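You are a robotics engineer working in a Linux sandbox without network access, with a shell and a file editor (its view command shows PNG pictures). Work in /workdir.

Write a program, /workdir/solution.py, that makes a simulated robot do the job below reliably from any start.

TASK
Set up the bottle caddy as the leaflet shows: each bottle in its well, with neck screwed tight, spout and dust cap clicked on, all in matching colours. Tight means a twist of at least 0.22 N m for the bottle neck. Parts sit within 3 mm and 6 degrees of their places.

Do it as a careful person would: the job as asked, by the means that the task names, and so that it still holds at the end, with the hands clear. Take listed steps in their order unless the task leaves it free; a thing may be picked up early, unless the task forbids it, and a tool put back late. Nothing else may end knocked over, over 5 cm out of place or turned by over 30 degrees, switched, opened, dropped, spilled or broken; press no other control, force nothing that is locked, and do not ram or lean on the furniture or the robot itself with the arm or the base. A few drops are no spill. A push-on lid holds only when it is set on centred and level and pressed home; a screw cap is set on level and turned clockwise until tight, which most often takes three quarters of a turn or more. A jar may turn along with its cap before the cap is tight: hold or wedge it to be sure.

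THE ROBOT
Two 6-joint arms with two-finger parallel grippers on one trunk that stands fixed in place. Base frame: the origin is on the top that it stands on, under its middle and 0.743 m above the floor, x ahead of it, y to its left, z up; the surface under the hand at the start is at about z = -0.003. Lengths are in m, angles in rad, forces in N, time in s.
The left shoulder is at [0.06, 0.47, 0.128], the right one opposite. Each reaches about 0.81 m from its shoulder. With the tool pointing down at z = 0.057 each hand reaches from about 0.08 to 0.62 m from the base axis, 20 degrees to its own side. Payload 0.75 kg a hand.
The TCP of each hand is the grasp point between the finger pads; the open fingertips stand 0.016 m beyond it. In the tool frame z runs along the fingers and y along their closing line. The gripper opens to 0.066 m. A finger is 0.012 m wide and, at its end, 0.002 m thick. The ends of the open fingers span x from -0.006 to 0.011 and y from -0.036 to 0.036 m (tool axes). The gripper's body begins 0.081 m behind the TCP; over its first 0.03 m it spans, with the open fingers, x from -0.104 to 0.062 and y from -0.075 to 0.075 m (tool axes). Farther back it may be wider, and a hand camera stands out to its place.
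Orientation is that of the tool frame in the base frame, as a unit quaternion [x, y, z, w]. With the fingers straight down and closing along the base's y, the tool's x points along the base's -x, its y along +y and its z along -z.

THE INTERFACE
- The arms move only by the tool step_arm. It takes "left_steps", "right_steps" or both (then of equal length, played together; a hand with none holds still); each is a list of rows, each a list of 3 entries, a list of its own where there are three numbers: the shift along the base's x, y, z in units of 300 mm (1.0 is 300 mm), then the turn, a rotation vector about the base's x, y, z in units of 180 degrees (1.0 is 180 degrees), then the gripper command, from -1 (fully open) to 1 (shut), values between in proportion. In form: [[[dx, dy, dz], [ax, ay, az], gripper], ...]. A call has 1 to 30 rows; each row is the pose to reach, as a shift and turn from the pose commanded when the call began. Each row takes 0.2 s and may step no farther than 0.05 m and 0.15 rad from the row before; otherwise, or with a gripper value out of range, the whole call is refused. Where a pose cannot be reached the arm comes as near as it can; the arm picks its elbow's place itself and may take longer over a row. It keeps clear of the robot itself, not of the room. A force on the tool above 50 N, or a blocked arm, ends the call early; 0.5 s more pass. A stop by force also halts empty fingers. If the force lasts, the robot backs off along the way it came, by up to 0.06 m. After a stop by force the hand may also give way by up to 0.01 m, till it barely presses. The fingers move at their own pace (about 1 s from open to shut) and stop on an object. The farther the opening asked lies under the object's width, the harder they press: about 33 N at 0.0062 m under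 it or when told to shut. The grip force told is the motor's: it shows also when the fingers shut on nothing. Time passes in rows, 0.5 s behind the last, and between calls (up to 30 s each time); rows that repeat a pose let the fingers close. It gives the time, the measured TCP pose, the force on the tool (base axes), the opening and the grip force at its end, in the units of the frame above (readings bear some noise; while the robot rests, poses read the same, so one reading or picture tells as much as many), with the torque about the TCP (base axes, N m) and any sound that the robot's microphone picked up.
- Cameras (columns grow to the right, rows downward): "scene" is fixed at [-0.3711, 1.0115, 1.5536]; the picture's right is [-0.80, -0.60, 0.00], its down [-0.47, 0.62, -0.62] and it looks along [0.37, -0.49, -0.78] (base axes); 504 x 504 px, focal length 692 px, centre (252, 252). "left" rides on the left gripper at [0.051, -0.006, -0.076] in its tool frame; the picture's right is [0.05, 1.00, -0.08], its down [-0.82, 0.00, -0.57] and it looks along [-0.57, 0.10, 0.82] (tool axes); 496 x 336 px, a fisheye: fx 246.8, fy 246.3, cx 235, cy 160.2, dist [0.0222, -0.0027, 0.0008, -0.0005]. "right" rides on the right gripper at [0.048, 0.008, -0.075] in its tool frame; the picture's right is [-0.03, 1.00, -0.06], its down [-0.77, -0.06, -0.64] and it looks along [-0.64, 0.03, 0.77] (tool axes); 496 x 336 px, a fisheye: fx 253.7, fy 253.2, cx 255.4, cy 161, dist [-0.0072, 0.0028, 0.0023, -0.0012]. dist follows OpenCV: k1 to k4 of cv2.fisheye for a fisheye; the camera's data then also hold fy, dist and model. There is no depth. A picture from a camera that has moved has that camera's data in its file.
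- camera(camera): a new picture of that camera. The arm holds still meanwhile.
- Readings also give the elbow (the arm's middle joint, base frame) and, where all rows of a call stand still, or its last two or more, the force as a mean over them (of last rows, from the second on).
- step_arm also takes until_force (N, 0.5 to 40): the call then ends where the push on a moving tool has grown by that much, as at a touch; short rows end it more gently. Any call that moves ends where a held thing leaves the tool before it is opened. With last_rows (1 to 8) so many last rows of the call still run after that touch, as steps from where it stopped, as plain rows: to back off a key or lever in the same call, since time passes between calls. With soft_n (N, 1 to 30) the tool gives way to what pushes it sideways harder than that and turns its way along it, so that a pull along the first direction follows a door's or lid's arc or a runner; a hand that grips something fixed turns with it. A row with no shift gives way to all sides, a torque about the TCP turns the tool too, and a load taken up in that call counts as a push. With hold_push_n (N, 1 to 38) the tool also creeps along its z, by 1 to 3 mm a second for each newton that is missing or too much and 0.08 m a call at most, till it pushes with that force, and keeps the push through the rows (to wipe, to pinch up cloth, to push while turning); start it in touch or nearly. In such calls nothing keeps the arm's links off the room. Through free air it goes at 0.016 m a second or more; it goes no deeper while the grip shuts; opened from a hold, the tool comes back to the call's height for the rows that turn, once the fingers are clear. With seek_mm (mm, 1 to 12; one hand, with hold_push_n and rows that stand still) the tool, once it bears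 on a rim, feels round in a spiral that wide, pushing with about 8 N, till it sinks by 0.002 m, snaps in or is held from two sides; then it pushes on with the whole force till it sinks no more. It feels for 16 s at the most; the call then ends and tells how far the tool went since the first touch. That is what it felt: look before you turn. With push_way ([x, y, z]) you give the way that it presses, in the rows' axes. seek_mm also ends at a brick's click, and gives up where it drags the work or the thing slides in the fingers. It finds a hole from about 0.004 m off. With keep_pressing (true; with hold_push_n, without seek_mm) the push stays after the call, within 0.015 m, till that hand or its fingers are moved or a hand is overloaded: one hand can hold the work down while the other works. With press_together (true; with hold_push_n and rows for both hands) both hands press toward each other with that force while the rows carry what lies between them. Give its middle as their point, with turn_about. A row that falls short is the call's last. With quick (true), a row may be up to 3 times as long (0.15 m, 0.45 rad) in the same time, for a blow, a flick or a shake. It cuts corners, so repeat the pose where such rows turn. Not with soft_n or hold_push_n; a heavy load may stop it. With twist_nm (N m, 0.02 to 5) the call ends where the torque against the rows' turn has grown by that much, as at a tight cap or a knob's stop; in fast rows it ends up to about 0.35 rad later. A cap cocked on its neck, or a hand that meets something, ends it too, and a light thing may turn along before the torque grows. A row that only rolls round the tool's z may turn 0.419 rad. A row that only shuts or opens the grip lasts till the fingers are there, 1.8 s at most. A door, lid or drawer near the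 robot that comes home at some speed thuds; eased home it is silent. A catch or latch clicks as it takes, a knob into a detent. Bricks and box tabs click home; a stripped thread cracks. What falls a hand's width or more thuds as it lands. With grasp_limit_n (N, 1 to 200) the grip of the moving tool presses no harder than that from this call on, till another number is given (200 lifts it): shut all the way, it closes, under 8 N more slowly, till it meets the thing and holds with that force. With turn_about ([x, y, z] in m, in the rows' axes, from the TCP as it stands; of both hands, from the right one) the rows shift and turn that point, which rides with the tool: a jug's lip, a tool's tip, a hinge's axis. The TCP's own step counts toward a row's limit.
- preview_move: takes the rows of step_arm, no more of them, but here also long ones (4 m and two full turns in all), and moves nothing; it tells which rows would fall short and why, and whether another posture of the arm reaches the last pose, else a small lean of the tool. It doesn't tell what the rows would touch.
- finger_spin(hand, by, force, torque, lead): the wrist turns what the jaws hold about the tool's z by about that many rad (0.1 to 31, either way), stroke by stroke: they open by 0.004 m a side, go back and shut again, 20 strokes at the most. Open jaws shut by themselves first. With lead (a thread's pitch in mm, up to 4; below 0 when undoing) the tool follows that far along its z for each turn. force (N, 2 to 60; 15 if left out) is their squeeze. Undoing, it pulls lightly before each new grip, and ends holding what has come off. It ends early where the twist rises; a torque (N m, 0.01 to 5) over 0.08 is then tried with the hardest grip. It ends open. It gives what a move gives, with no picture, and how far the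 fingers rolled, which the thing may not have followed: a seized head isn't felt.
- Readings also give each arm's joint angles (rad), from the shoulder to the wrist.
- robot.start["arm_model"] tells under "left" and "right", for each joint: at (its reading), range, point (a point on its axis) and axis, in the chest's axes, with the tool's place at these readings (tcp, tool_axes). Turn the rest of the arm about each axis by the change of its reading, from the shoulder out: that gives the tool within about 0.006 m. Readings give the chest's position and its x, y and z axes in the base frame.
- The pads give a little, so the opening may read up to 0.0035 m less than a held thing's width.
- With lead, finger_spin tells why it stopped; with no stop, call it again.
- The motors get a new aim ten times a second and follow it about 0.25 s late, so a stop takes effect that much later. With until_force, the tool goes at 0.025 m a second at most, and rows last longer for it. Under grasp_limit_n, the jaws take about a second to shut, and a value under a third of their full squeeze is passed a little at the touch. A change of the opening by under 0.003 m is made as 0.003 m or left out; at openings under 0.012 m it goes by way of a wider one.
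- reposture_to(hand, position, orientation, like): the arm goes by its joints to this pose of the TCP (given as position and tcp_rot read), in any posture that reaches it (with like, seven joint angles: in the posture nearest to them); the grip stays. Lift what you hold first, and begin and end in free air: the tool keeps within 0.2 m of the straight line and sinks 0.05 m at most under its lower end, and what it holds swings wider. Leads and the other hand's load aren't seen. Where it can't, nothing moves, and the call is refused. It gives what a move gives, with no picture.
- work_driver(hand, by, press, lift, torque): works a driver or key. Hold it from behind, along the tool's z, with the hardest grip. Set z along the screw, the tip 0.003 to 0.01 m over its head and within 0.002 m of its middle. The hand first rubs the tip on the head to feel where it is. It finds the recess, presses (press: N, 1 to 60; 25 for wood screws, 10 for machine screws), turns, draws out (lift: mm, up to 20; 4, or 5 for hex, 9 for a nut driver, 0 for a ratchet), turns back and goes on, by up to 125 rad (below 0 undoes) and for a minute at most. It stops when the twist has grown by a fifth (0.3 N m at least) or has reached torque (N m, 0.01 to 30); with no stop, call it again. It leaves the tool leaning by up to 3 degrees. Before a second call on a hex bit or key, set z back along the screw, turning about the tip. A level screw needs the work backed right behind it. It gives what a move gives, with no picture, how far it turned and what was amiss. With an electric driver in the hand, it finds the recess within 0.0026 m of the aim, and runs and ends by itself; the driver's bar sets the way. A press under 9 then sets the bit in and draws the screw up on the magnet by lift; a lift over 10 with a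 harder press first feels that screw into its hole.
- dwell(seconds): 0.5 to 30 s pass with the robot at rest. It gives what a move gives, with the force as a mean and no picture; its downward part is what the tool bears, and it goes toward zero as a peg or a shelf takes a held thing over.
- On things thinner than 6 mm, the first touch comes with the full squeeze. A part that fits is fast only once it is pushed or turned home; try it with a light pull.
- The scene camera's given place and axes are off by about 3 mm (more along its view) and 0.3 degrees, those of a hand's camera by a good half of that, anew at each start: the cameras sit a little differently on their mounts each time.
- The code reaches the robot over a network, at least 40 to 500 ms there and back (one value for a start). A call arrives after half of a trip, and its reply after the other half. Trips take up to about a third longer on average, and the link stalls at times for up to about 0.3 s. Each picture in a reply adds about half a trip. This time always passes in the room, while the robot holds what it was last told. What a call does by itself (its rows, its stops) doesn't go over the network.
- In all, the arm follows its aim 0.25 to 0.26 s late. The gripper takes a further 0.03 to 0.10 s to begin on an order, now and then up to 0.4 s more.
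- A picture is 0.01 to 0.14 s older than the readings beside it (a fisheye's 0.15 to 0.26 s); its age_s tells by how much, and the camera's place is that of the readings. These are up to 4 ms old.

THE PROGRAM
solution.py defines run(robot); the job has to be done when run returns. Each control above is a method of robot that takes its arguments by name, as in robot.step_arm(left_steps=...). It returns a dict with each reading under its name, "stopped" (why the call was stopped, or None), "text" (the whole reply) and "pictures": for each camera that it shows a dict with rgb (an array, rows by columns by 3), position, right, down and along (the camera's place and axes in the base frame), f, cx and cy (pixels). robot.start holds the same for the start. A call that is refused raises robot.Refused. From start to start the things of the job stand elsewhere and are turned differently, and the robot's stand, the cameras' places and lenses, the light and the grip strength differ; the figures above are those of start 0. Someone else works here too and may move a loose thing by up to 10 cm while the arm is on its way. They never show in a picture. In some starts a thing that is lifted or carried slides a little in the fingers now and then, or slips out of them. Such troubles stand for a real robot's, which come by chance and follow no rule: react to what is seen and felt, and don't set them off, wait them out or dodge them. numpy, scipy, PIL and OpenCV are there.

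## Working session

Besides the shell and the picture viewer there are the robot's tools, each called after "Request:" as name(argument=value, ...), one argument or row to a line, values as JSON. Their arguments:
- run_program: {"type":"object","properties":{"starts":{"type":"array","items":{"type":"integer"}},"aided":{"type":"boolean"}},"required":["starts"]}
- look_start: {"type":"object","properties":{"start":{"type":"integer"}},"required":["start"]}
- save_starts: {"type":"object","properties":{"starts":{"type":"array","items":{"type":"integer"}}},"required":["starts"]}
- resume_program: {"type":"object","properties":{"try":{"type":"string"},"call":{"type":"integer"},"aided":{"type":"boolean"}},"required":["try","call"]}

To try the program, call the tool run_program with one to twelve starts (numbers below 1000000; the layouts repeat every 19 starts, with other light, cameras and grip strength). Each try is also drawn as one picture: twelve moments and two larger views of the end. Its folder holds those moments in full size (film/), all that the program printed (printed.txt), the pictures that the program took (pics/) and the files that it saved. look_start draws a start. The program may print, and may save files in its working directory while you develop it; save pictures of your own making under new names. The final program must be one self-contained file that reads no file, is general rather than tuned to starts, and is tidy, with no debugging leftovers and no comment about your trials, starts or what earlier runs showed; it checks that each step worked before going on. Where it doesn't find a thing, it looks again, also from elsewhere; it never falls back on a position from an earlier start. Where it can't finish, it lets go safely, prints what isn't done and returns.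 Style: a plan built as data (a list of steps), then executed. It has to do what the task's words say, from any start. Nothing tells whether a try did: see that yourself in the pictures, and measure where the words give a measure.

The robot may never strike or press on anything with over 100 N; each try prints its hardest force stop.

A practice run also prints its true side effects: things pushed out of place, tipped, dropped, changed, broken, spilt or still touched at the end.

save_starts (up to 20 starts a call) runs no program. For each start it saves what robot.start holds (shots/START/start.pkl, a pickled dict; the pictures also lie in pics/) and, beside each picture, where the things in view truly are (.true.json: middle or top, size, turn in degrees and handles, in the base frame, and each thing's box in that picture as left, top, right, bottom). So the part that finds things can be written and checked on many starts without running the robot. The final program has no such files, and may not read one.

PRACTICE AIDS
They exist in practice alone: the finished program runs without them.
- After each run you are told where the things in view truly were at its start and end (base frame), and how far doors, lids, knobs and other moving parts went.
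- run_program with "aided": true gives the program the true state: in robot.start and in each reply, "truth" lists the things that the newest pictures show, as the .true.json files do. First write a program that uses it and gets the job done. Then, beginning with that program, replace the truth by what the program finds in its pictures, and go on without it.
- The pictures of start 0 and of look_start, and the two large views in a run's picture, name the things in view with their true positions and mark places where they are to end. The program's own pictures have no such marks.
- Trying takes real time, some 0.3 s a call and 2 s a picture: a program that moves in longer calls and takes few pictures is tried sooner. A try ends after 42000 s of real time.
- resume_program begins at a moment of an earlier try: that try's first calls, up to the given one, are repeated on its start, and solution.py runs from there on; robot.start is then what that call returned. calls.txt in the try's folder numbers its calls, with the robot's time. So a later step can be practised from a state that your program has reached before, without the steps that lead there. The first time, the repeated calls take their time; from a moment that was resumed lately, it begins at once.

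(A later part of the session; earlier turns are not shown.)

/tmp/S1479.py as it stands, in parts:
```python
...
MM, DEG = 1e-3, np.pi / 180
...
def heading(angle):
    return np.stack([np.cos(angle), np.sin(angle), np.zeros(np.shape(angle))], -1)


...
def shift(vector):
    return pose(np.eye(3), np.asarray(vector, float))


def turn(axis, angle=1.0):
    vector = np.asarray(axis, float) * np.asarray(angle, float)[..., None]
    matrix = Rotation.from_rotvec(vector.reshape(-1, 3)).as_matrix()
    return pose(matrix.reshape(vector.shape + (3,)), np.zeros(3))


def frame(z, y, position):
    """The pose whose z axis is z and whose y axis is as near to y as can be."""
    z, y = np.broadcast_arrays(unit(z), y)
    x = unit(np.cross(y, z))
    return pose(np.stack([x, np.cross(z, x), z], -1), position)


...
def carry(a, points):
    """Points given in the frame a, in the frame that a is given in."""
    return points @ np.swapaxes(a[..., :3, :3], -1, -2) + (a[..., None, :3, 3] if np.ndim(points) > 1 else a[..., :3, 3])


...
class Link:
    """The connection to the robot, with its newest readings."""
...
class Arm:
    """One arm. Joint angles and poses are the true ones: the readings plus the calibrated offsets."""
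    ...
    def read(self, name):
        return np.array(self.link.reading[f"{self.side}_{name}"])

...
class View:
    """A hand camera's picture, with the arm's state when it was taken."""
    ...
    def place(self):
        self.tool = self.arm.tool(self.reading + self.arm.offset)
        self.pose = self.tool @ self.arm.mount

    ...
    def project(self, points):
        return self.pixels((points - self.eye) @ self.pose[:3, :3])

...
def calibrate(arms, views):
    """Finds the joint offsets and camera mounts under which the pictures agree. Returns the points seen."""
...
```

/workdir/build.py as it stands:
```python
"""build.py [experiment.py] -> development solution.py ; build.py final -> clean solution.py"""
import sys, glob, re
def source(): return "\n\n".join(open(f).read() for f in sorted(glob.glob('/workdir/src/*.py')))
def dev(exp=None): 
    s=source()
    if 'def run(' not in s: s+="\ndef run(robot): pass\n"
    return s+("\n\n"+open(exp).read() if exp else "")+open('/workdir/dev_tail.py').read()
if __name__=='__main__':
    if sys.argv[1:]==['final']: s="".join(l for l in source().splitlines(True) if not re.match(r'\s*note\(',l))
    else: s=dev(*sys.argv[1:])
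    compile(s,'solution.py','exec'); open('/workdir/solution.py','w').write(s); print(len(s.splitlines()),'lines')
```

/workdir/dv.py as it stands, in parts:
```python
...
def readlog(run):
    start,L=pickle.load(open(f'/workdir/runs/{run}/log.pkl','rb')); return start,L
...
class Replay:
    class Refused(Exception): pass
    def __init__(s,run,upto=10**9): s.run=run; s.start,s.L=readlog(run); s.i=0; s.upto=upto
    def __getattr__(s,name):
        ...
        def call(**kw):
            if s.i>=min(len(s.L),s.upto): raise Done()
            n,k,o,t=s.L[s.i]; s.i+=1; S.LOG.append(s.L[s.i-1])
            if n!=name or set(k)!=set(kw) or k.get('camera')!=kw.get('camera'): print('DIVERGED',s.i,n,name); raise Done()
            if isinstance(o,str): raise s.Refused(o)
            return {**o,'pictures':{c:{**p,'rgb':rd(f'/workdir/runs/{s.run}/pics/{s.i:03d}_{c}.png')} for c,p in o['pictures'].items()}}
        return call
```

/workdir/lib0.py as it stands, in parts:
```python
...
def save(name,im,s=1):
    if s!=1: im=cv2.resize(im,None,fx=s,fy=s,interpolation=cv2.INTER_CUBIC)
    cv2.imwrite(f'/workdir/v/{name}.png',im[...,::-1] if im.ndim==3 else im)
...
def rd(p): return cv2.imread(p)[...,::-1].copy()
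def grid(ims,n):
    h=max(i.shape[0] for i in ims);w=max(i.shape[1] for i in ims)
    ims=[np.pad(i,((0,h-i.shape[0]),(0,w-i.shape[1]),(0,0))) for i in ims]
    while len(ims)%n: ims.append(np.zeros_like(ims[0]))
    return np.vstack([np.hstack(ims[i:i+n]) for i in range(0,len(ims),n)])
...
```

```bash
cd /workdir; grep -v goto runs/006_start3/notes.txt; grep goto runs/006_start3/notes.txt | sed -n '3,12p;32,50p'; python3 -c "
from lib0 import *
import glob
F=sorted(glob.glob('runs/006_start3/pics/*.png'))[3:]
def lab(f):
    im=rd(f); cv2.putText(im,f.split('/')[-1][:5],(5,25),0,.8,(0,255,255),2); return im
save('a',grid([lab(f) for f in F[:20]],5),.75)
save('b',grid([lab(f) for f in F[20:26:2]+F[28:33]+F[-8:]],4))
print(len(F))
"
```

```text
[48] calib 1350 543 1615 0.2015 
 [[-1.23  0.48 -0.35  3.51  1.98  0.21  1.96  0.56 -1.43 -0.05 -0.02 -0.04]
 [ 0.41  0.06  0.19 -1.2   1.6  -1.59  0.78  1.01 -0.58 -0.05  0.12  0.06]]
[49] width 0.0449
[51] width 0.0449
[53] width 0.02
[55] width 0.02
[57] width 0
[59] width 0
[61] width 0.0661
[63] width 0.0658
[172] at (array([ 0.0007, -0.    ,  0.0002]), array([ 0.0013, -0.0039,  0.0002]))
[174] held 0.0087 33.5
[212] at (array([ 0.0004,  0.    , -0.0005]), array([-0.0013, -0.0049,  0.0011]))
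[214] held 0.0229 33.0
[237] real 522.2 cpu 3.202
[5] goto left [0.42 0.4  0.25] [0.  0.6 0.1] [ 0.  -0.4  0. ] [-0. -4. -1. -1.  4. -2.]
[7] goto left [0.4  0.3  0.27] [ 1.8  1.  -0.6] [ 0.   0.5 -0.1] [ -7. -11.   6.   4.  -2. -11.]
[9] goto left [0.33 0.38 0.24] [-1.9 -0.2  1.5] [-0.3  0.6  0.6] [-10. -10.   8.  14. -11.  -6.]
[11] goto left [0.34 0.2  0.24] [ 0.5 -1.8 -0.7] [-0.1 -0.5 -0.7] [ -8. -11.   5.  11.  -1. -11.]
[13] goto left [0.3  0.08 0.23] [-1.9  2.3  0.2] [ 1.  -1.1  0.3] [  3.  -7.  -3. -11.  -8.   2.]
[15] goto left [0.33 0.05 0.22] [ 0.5 -1.7  0.8] [-0.9  0.3 -0.2] [-1. -7. -2.  1. -1. -2.]
[17] goto left [0.26 0.1  0.22] [ 1.8  0.2 -2.7] [0.6 1.8 0.2] [-10. -25.  13.  16. -21.  -2.]
[19] goto left [0.17 0.17 0.22] [0.9 1.6 0.4] [-0.7 -1.2  0.1] [ -8. -11.   1.   6.  -5.  -2.]
[22] goto left [0.22 0.25 0.2 ] [-0.5  1.5  2.6] [ 1.  -1.  -0.8] [  4.  -6.   7. -13. -13.   5.]
[24] goto left [0.3  0.3  0.26] [-0.6  0.2  1.3] [ 0.3  0.7 -0.4] [  4. -10.  14. -12. -24.  -6.]
[78] goto right [ 0.33 -0.38  0.27] [1.6 0.3 2.2] [-0.  -0.9 -0.2] [ 4. -2. -4. -4. -3.  2.]
[79] goto left [0.285 0.329 0.17 ] [-4.4  1.1 -1. ] [-0.3  0.2  0.4] [ 0.  1. -4.  1.  2.  5.]
[80] goto left [0.2304 0.329  0.0918] [1.4 0.8 3.5] [ 0.6 -0.9 -0.4] [  9.   8.   0. -18.  -8.  15.]
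[82] goto left [0.2349 0.3638 0.0861] [1.8 1.1 2.4] [-1.3 -0.5  0.5] [-20.  14.  -2.  13. -13. -19.]
[84] goto left [0.2632 0.3433 0.0936] [-1.4 -0.4 -2.7] [ 0.6  1.3 -0.6] [-16.  -2.   4.  11. -24. -21.]
[86] goto left [0.2831 0.3128 0.0893] [ 0.1 -0.9 -1. ] [ 0.4 -1.6 -0.3] [-3.  6. -6. -4. -6. -5.]
[89] goto left [0.33 0.38 0.27] [ 1.5 -2.1 -3.1] [0.3 0.3 0.2] [ 2. -4. -0. -7.  0.  5.]
[90] goto right [ 0.287 -0.345  0.174] [0.6 0.  0.5] [0.6 0.  0.4] [ 11.  -1.  -4. -12.   0.  16.]
[91] goto right [ 0.2443 -0.367   0.0584] [-3.1  0.1  1.6] [0.5 0.4 0.3] [ 19.  10.  -6. -19. -18.  26.]
[93] goto right [ 0.2622 -0.354   0.0631] [-0.8 -0.8 -1.8] [-0.9  0.7  0.3] [ 13.  -1.  -2.  -7. -26.  17.]
[95] goto right [ 0.2748 -0.3347  0.0604] [ 0.9  1.5 -0.6] [ 0.2 -1.4 -0.2] [ 6.  7. -9. -2. -8.  3.]
[98] goto right [ 0.33 -0.38  0.27] [ 1.1 -2.3 -2. ] [-0.4 -0.5 -0.4] [ 9.  0. -6. -1. -1.  9.]
[99] goto right [ 0.205 -0.307  0.2  ] [-1.8  0.5  2.6] [ 0.7 -0.1  0. ] [ 7.  9. -5. -6. -2.  9.]
[100] goto right [ 0.1928 -0.2967  0.0864] [-2.5 -0.3 -1.3] [-0.1 -0.5  0.1] [ -2.  15. -15.  -4.   6.   0.]
[103] goto right [ 0.33 -0.38  0.27] [ 2.1  1.  -0.9] [ 0.2  0.7 -0. ] [  4.  -4.   1.  -7. -10.   3.]
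[104] goto left [0.36  0.275 0.25 ] [ 1.1 -1.6 -0.4] [-0.6 -0.  -0.2] [-1. -6.  1.  1.  7.  1.]
[105] goto left [0.3145 0.275  0.138 ] [-0.   2.4  1.9] [ 0.8 -0.2 -0. ] [  1.  -3.   3. -10.  -5.   4.]
[107] goto left [0.3173 0.297  0.1344] [-0.5  0.7  0.4] [-0.8  0.2  0.5] [-7.  2. -3.  8. -4. -6.]
[109] goto left [0.3352 0.284  0.1391] [-0.7  0.9 -1.2] [ 0.2  1.1 -0.4] [-11.  -7.   4.  12. -19. -14.]
75
```

View /workdir/v/b.png

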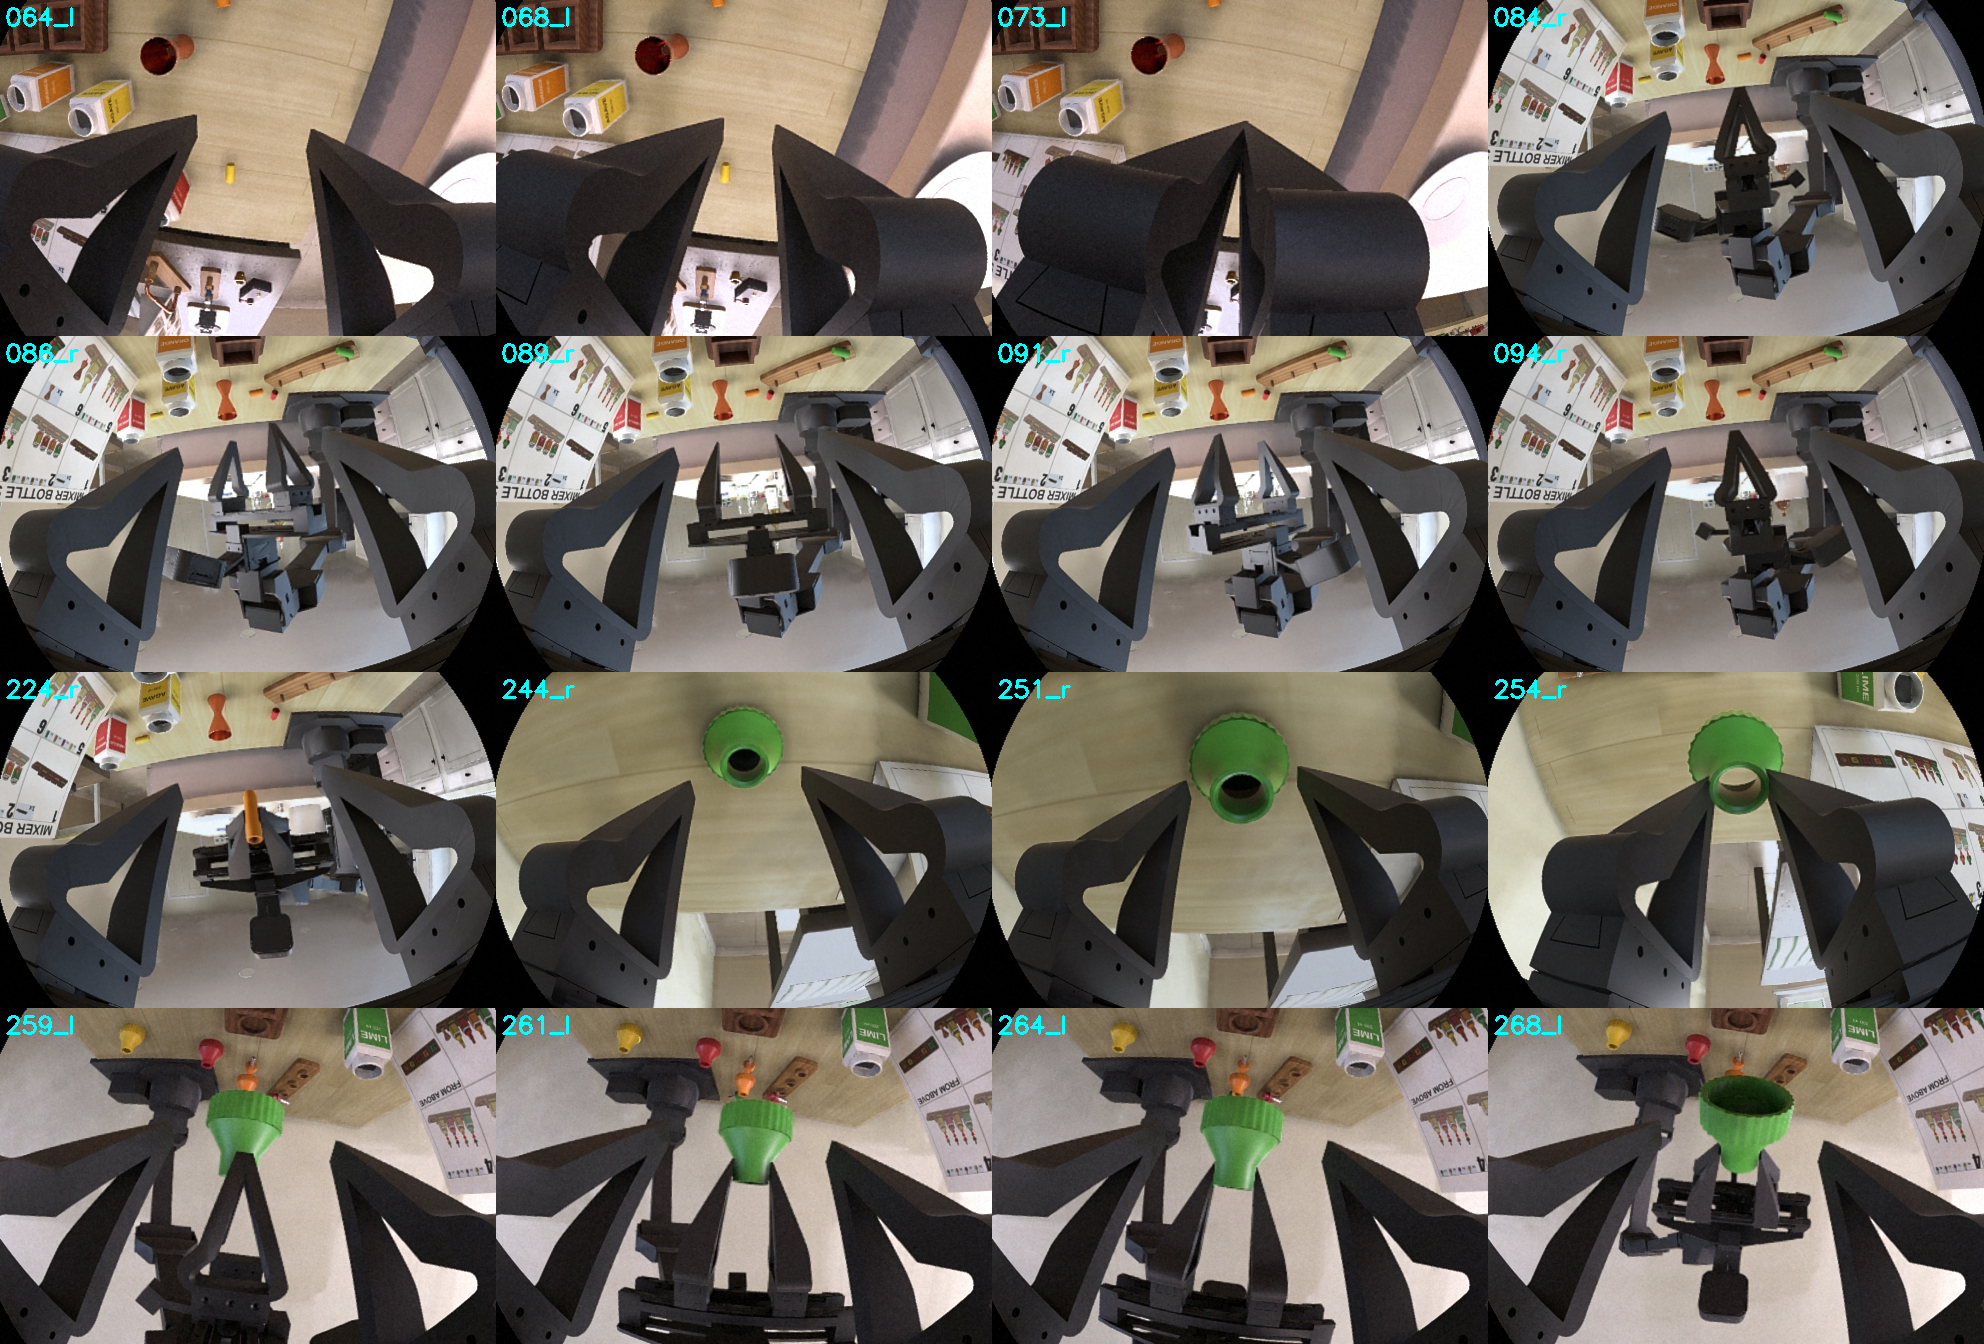

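```bash
cd /workdir; python3 - <<'E'
s=open('dv.py').read()
s=s.replace("s.i=0; s.upto=upto","s.i=0; s.upto=upto; s.files=picfiles(run,s.L)")
s=s.replace("rd(f'/workdir/runs/{s.run}/pics/{s.i:03d}_{c}.png')","rd(s.files[s.i])")
s+='''
import glob,types
def picfiles(run,L):
    F=sorted([f for f in glob.glob(f'/workdir/runs/{run}/pics/*.png') if not f.split('/')[-1].startswith('000_')],key=lambda f:int(f.split('/')[-1].split('_')[0]))
    return dict(zip([i+1 for i,l in enumerate(L) if l[0]=='camera'],F))
def allviews(run,ncal=20):
    start,L=readlog(run); F=picfiles(run,L); link=Link(types.SimpleNamespace(start=start)); arms=[Arm(link,'left'),Arm(link,'right')]; V=[]
    for i,(n,k,o,t) in enumerate(L):
        if isinstance(o,str): continue
        if 'left_position' in o: link.reading=o
        if n=='camera' and k['camera']!='scene' and i+1 in F:
            a=arms[k['camera']=='right']; v=View(a,{**o['pictures'][a.side],'rgb':rd(F[i+1])}); v.i=i+1; v.read=link.reading; v.truth=o.get('truth'); V.append(v)
    P=calibrate(arms,V[:ncal])
    for v in V: v.place()
    return link,arms,V,P
def ortho(v,T,xr,zr,ppm=5,g=10):
    "rectify onto plane x-z of T, mm"
    x,z=np.meshgrid(np.arange(xr[0],xr[1],1/ppm),np.arange(zr[1],zr[0],-1/ppm))
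    im=cv2.remap(v.rgb,v.project(carry(T,np.stack([x,0*x,z],-1).reshape(-1,3)*MM)).reshape(x.shape+(2,)).astype('f4'),None,cv2.INTER_CUBIC); im=(255*(im/255)**.75).astype('u1')
    for a in range(-500,500,g):
        for b in range(-500,500,g): cv2.circle(im,(round((a-xr[0])*ppm),round((zr[1]-b)*ppm)),1,(255,0,255) if a==0 or b==0 else (0,0,255),-1)
        if a%(2*g)==0: cv2.putText(im,str(a),(round((a-xr[0])*ppm)-8,12),0,.38,(0,0,255)); cv2.putText(im,str(a),(0,round((zr[1]-a)*ppm)+4),0,.38,(0,0,255))
    return im
'''
open('dv.py','w').write(s)
E
cat > exp/a7.py <<'E'
import sys; sys.path[:0]=['/workdir']
from dv import *
link,(L,R),V,P=allviews('006_start3',60)
def other(v):
    link.reading=v.read; return (L if v.arm is R else R).pose
print([(k,v.i,v.arm.side[0]) for k,v in enumerate(V)][20:])
ims=[ortho(V[28],other(V[28]),(-140,90),(-240,30),2.6),ortho(V[30],other(V[30])@turn(Z,np.pi/2),(-100,100),(-240,30),2.6),ortho(V[32],other(V[32]),(-140,90),(-240,30),2.6)]
ims+=[ortho(V[-4],other(V[-4])@shift(Y*.013),(-50,50),(-90,50),5),ortho(V[-3],other(V[-3])@turn(Z,np.pi/2),(-60,60),(-90,50),5),ortho(V[-2],other(V[-2])@turn(Z,np.pi/2),(-60,60),(-90,50),5)]
save('a',grid(ims,3))
def lab(k):
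    im=V[k].rgb.copy(); cv2.putText(im,str(k),(5,25),0,.8,(0,255,255),2); return im[:240,70:430]
save('b',grid([lab(k) for k in range(33,68)],7),.75)
E
python3 exp/a7.py
```

```text
[0] calib 13202 3388 7205 0.2597 
 [[-1.31  0.36 -0.42  3.51  2.04  0.18  1.46 -0.37 -1.23 -0.18  0.09  0.05]
 [ 0.51 -0.04  0.05 -1.25  1.76 -1.62  0.38  1.55 -0.22  0.07  0.1   0.06]]
[(20, 50, 'l'), (21, 52, 'r'), (22, 54, 'l'), (23, 56, 'r'), (24, 58, 'l'), (25, 60, 'r'), (26, 62, 'l'), (27, 64, 'r'), (28, 67, 'r'), (29, 69, 'r'), (30, 71, 'r'), (31, 73, 'r'), (32, 75, 'r'), (33, 81, 'l'), (34, 83, 'l'), (35, 85, 'l'), (36, 87, 'l'), (37, 92, 'r'), (38, 94, 'r'), (39, 96, 'r'), (40, 101, 'r'), (41, 106, 'l'), (42, 108, 'l'), (43, 110, 'l'), (44, 112, 'l'), (45, 117, 'l'), (46, 119, 'l'), (47, 121, 'l'), (48, 123, 'l'), (49, 128, 'l'), (50, 130, 'l'), (51, 132, 'l'), (52, 134, 'l'), (53, 139, 'r'), (54, 141, 'r'), (55, 143, 'r'), (56, 145, 'r'), (57, 150, 'r'), (58, 152, 'r'), (59, 154, 'r'), (60, 156, 'r'), (61, 166, 'l'), (62, 173, 'l'), (63, 176, 'l'), (64, 180, 'r'), (65, 182, 'r'), (66, 185, 'r'), (67, 188, 'r'), (68, 206, 'r'), (69, 213, 'r'), (70, 216, 'r'), (71, 220, 'l'), (72, 222, 'l'), (73, 225, 'l'), (74, 228, 'l')]
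```

View /workdir/v/a.png

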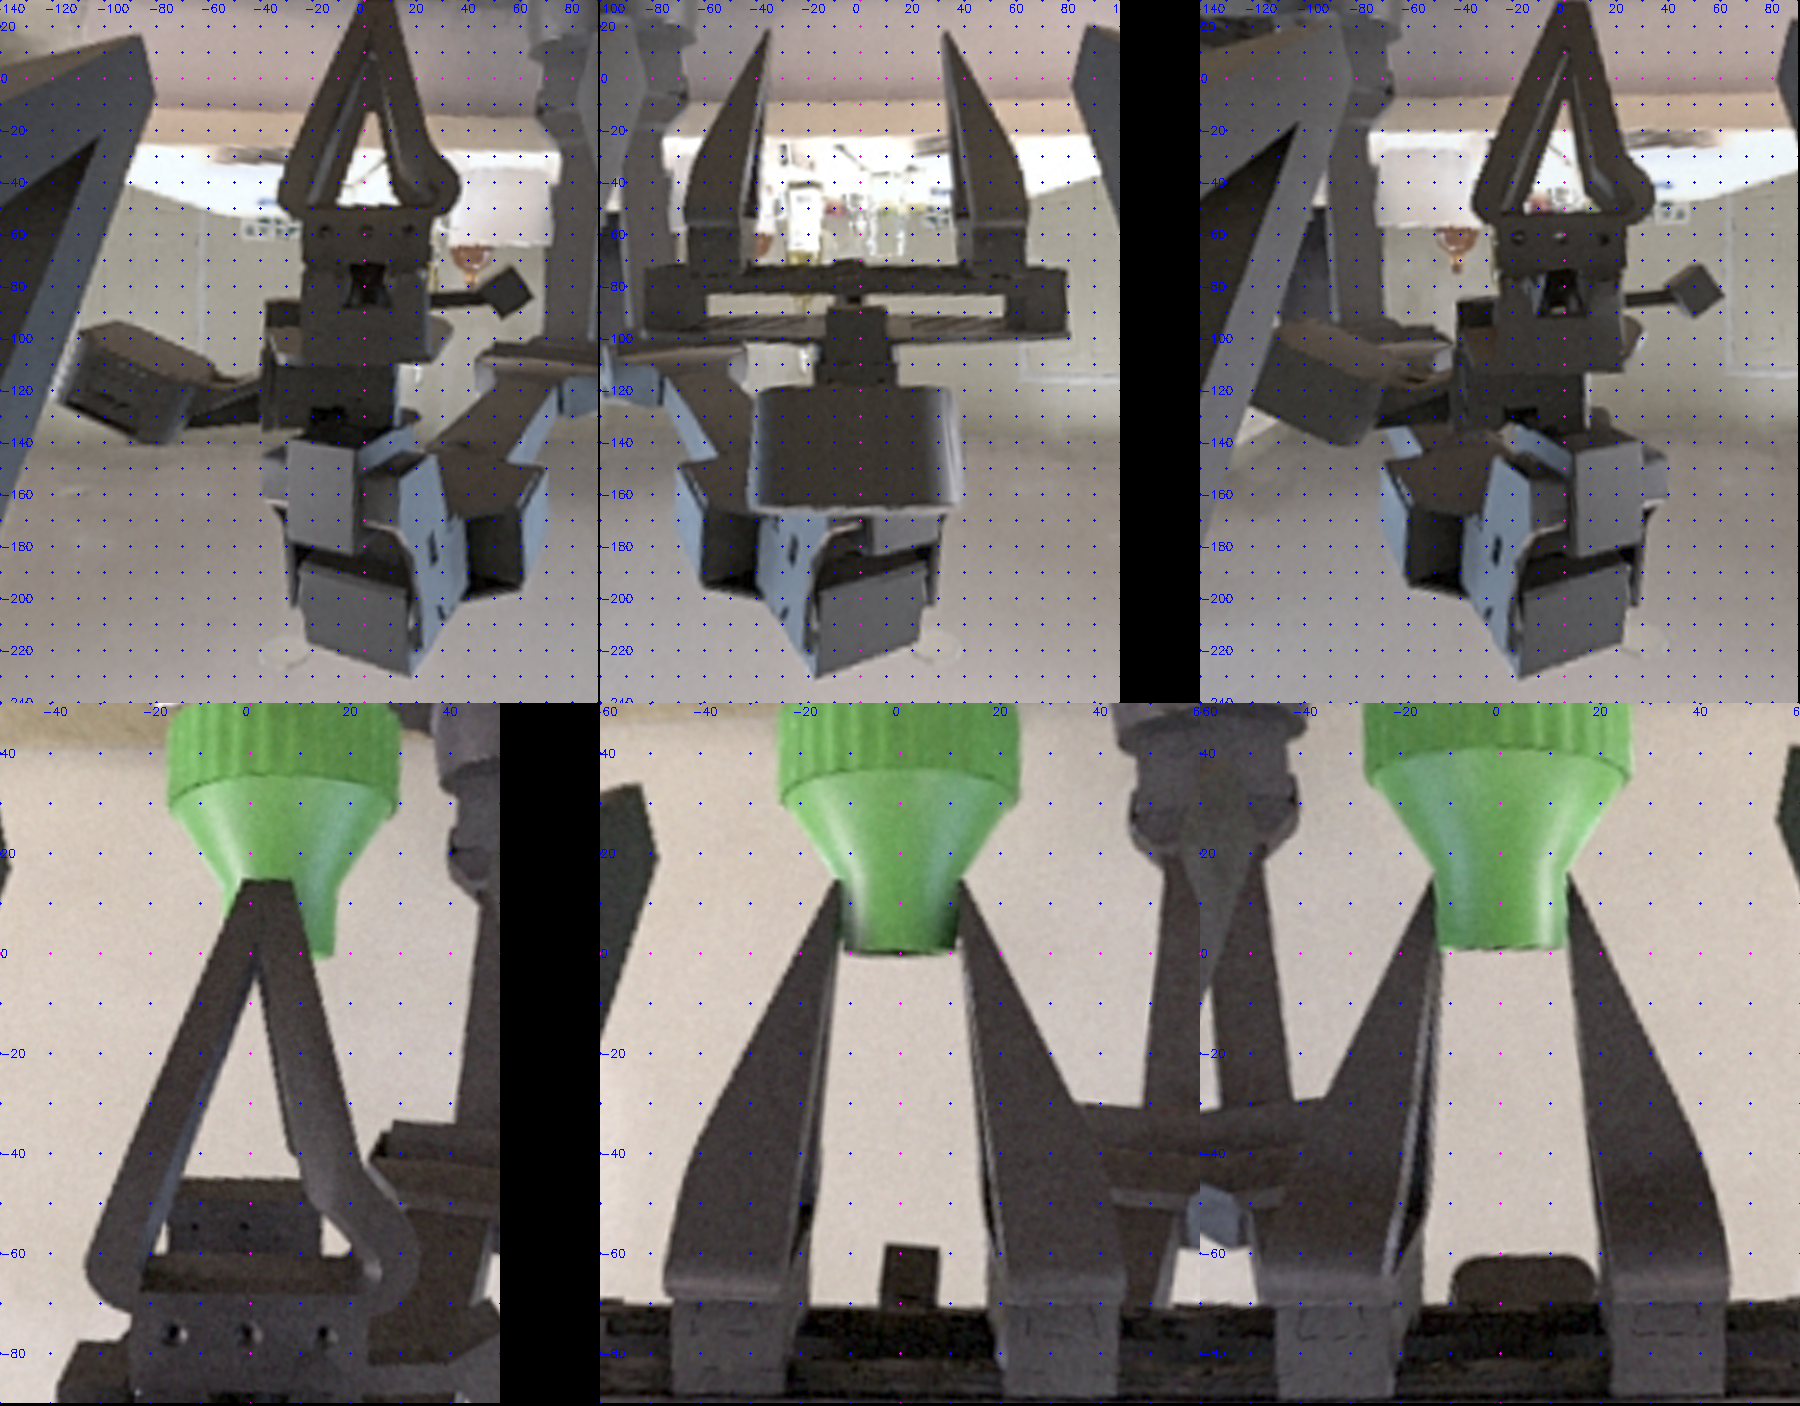

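View /workdir/v/b.png

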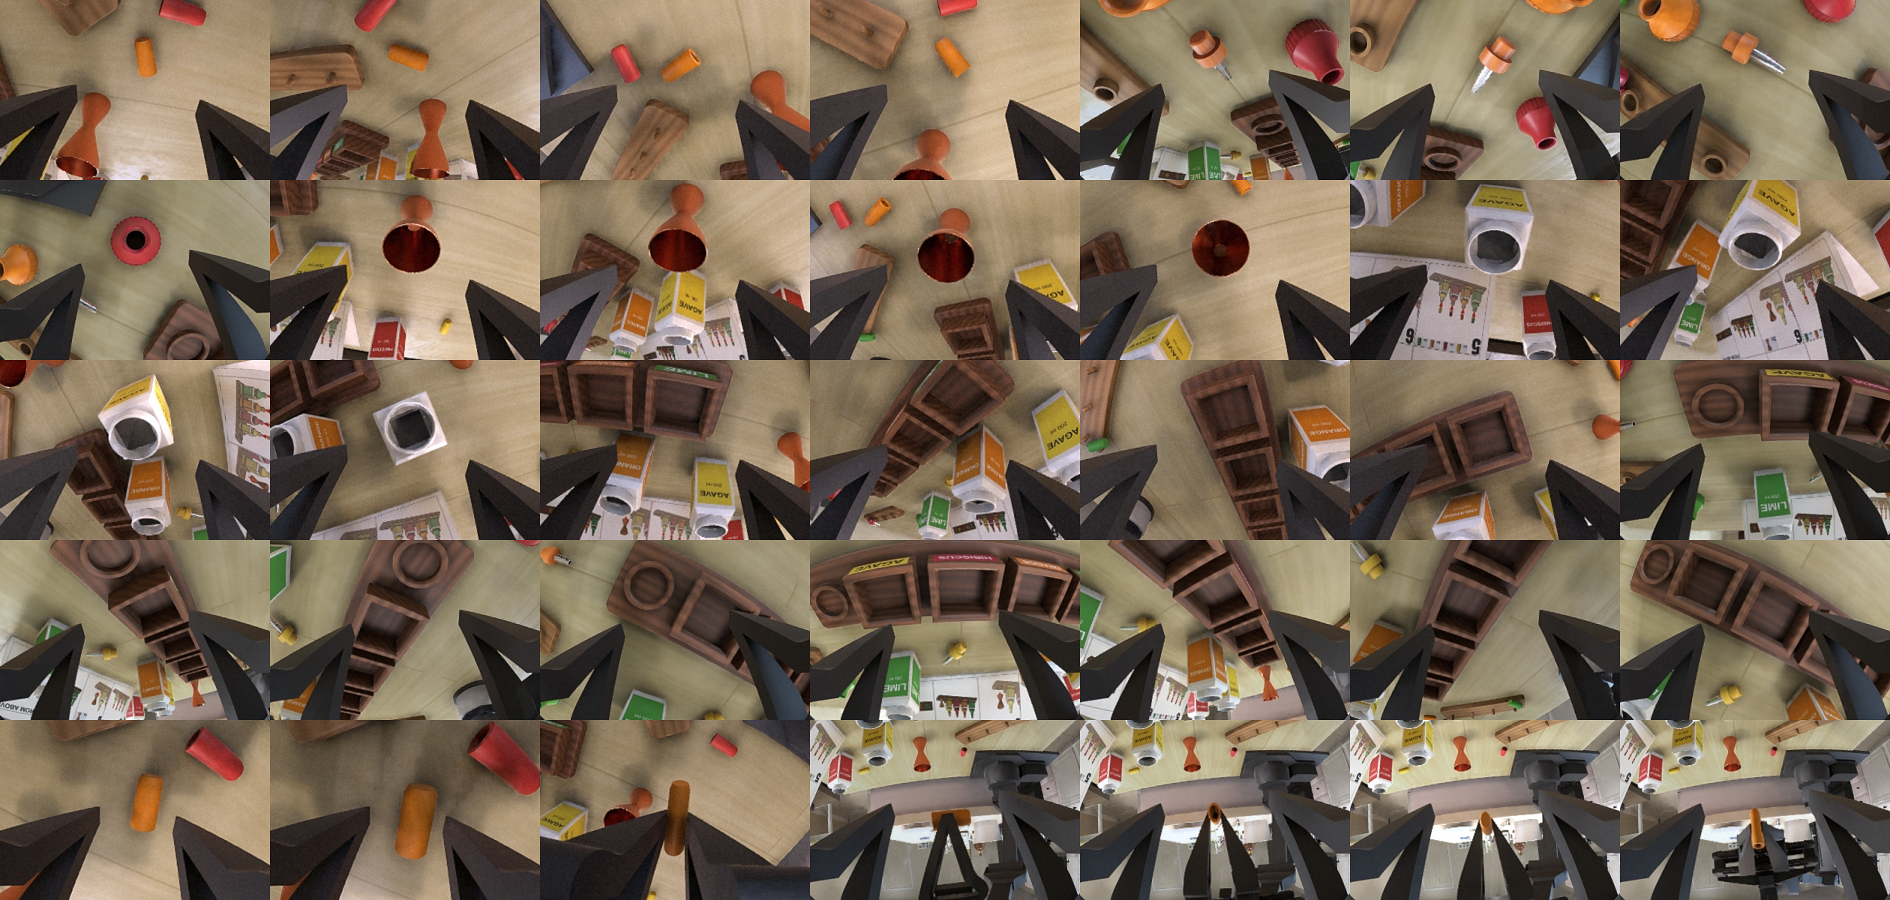

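```bash
cd /workdir; cat > exp/a8.py <<'E'
import sys; sys.path[:0]=['/workdir']
from dv import *
link,(L,R),V,P=allviews('006_start3',60)
def face(v,p,a):
    return frame(a,np.array(p)-v.eye,np.array(p))
z0=-.0087
def ax(yaw): return heading(yaw*DEG)
ims=[ortho(V[42],face(V[42],[.33,.275,z0],Z),(-35,35),(-15,105),5),ortho(V[34],face(V[34],[.33,.275,z0],Z),(-35,35),(-15,105),5),
ortho(V[53],shift([.419,-.154,z0])@turn(Z,-87*DEG),(-35,35),(-5,115),5),ortho(V[53],shift([.419,-.154,z0])@turn(Z,-87*DEG)@shift(-Y*.025),(-35,35),(-5,115),5),
ortho(V[48],frame(X,Z,np.array([.405,.168,.102])),(-35,35),(-35,35),5),
ortho(V[39],face(V[39],[.257,-.345,.004],ax(94)),(-22,22),(-35,35),8,5),
ortho(V[34],face(V[34],[.255,.329,0],ax(15)),(-22,22),(-35,35),8,5),
ortho(V[35],face(V[35],[.255,.329,0],ax(15)),(-22,22),(-35,35),8,5),
ortho(V[40],frame(X,Z,np.array([.175,-.307,.039])),(-22,22),(-35,35),8,5),
ortho(V[69],frame(X,Z,np.array([.461,-.314,.039])),(-22,22),(-35,35),8,5)]
save('a',grid(ims,5))
C=shift([.28,0,z0])@turn(Z,-6*DEG)
ims=[ortho(V[k],C@frame(X,-Z,Z*h),(-230,250),(-70,70),2) for k,h in ((52,.013),(52,.038),(56,.013),(56,.038),(60,.013),(60,.038),(49,.013),(49,.038),(57,.013),(57,.038))]
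save('b',grid(ims,2))
Q=P[(P[:,0]>.46)&(P[:,0]<.65)&(np.abs(P[:,1])<.2)&(P[:,2]>.02)]
for _ in range(5):
    c=np.linalg.lstsq(np.c_[Q[:,1:],Q[:,0]*0+1],Q[:,0],rcond=None)[0]; e=np.c_[Q[:,1:],Q[:,0]*0+1]@c-Q[:,0]; Q=Q[np.abs(e)<2.5*e.std()]
print(c,e.std(),Q.min(0),Q.max(0))
E
python3 exp/a8.py
```

```text
[0] calib 13202 3388 7205 0.2597 
 [[-1.31  0.36 -0.42  3.51  2.04  0.18  1.46 -0.37 -1.23 -0.18  0.09  0.05]
 [ 0.51 -0.04  0.05 -1.25  1.76 -1.62  0.38  1.55 -0.22  0.07  0.1   0.06]]
[0.0479 0.5785 0.4828] 0.0008579827054374742 [ 0.4953 -0.1981  0.0202] [0.6224 0.1667 0.2346]
```

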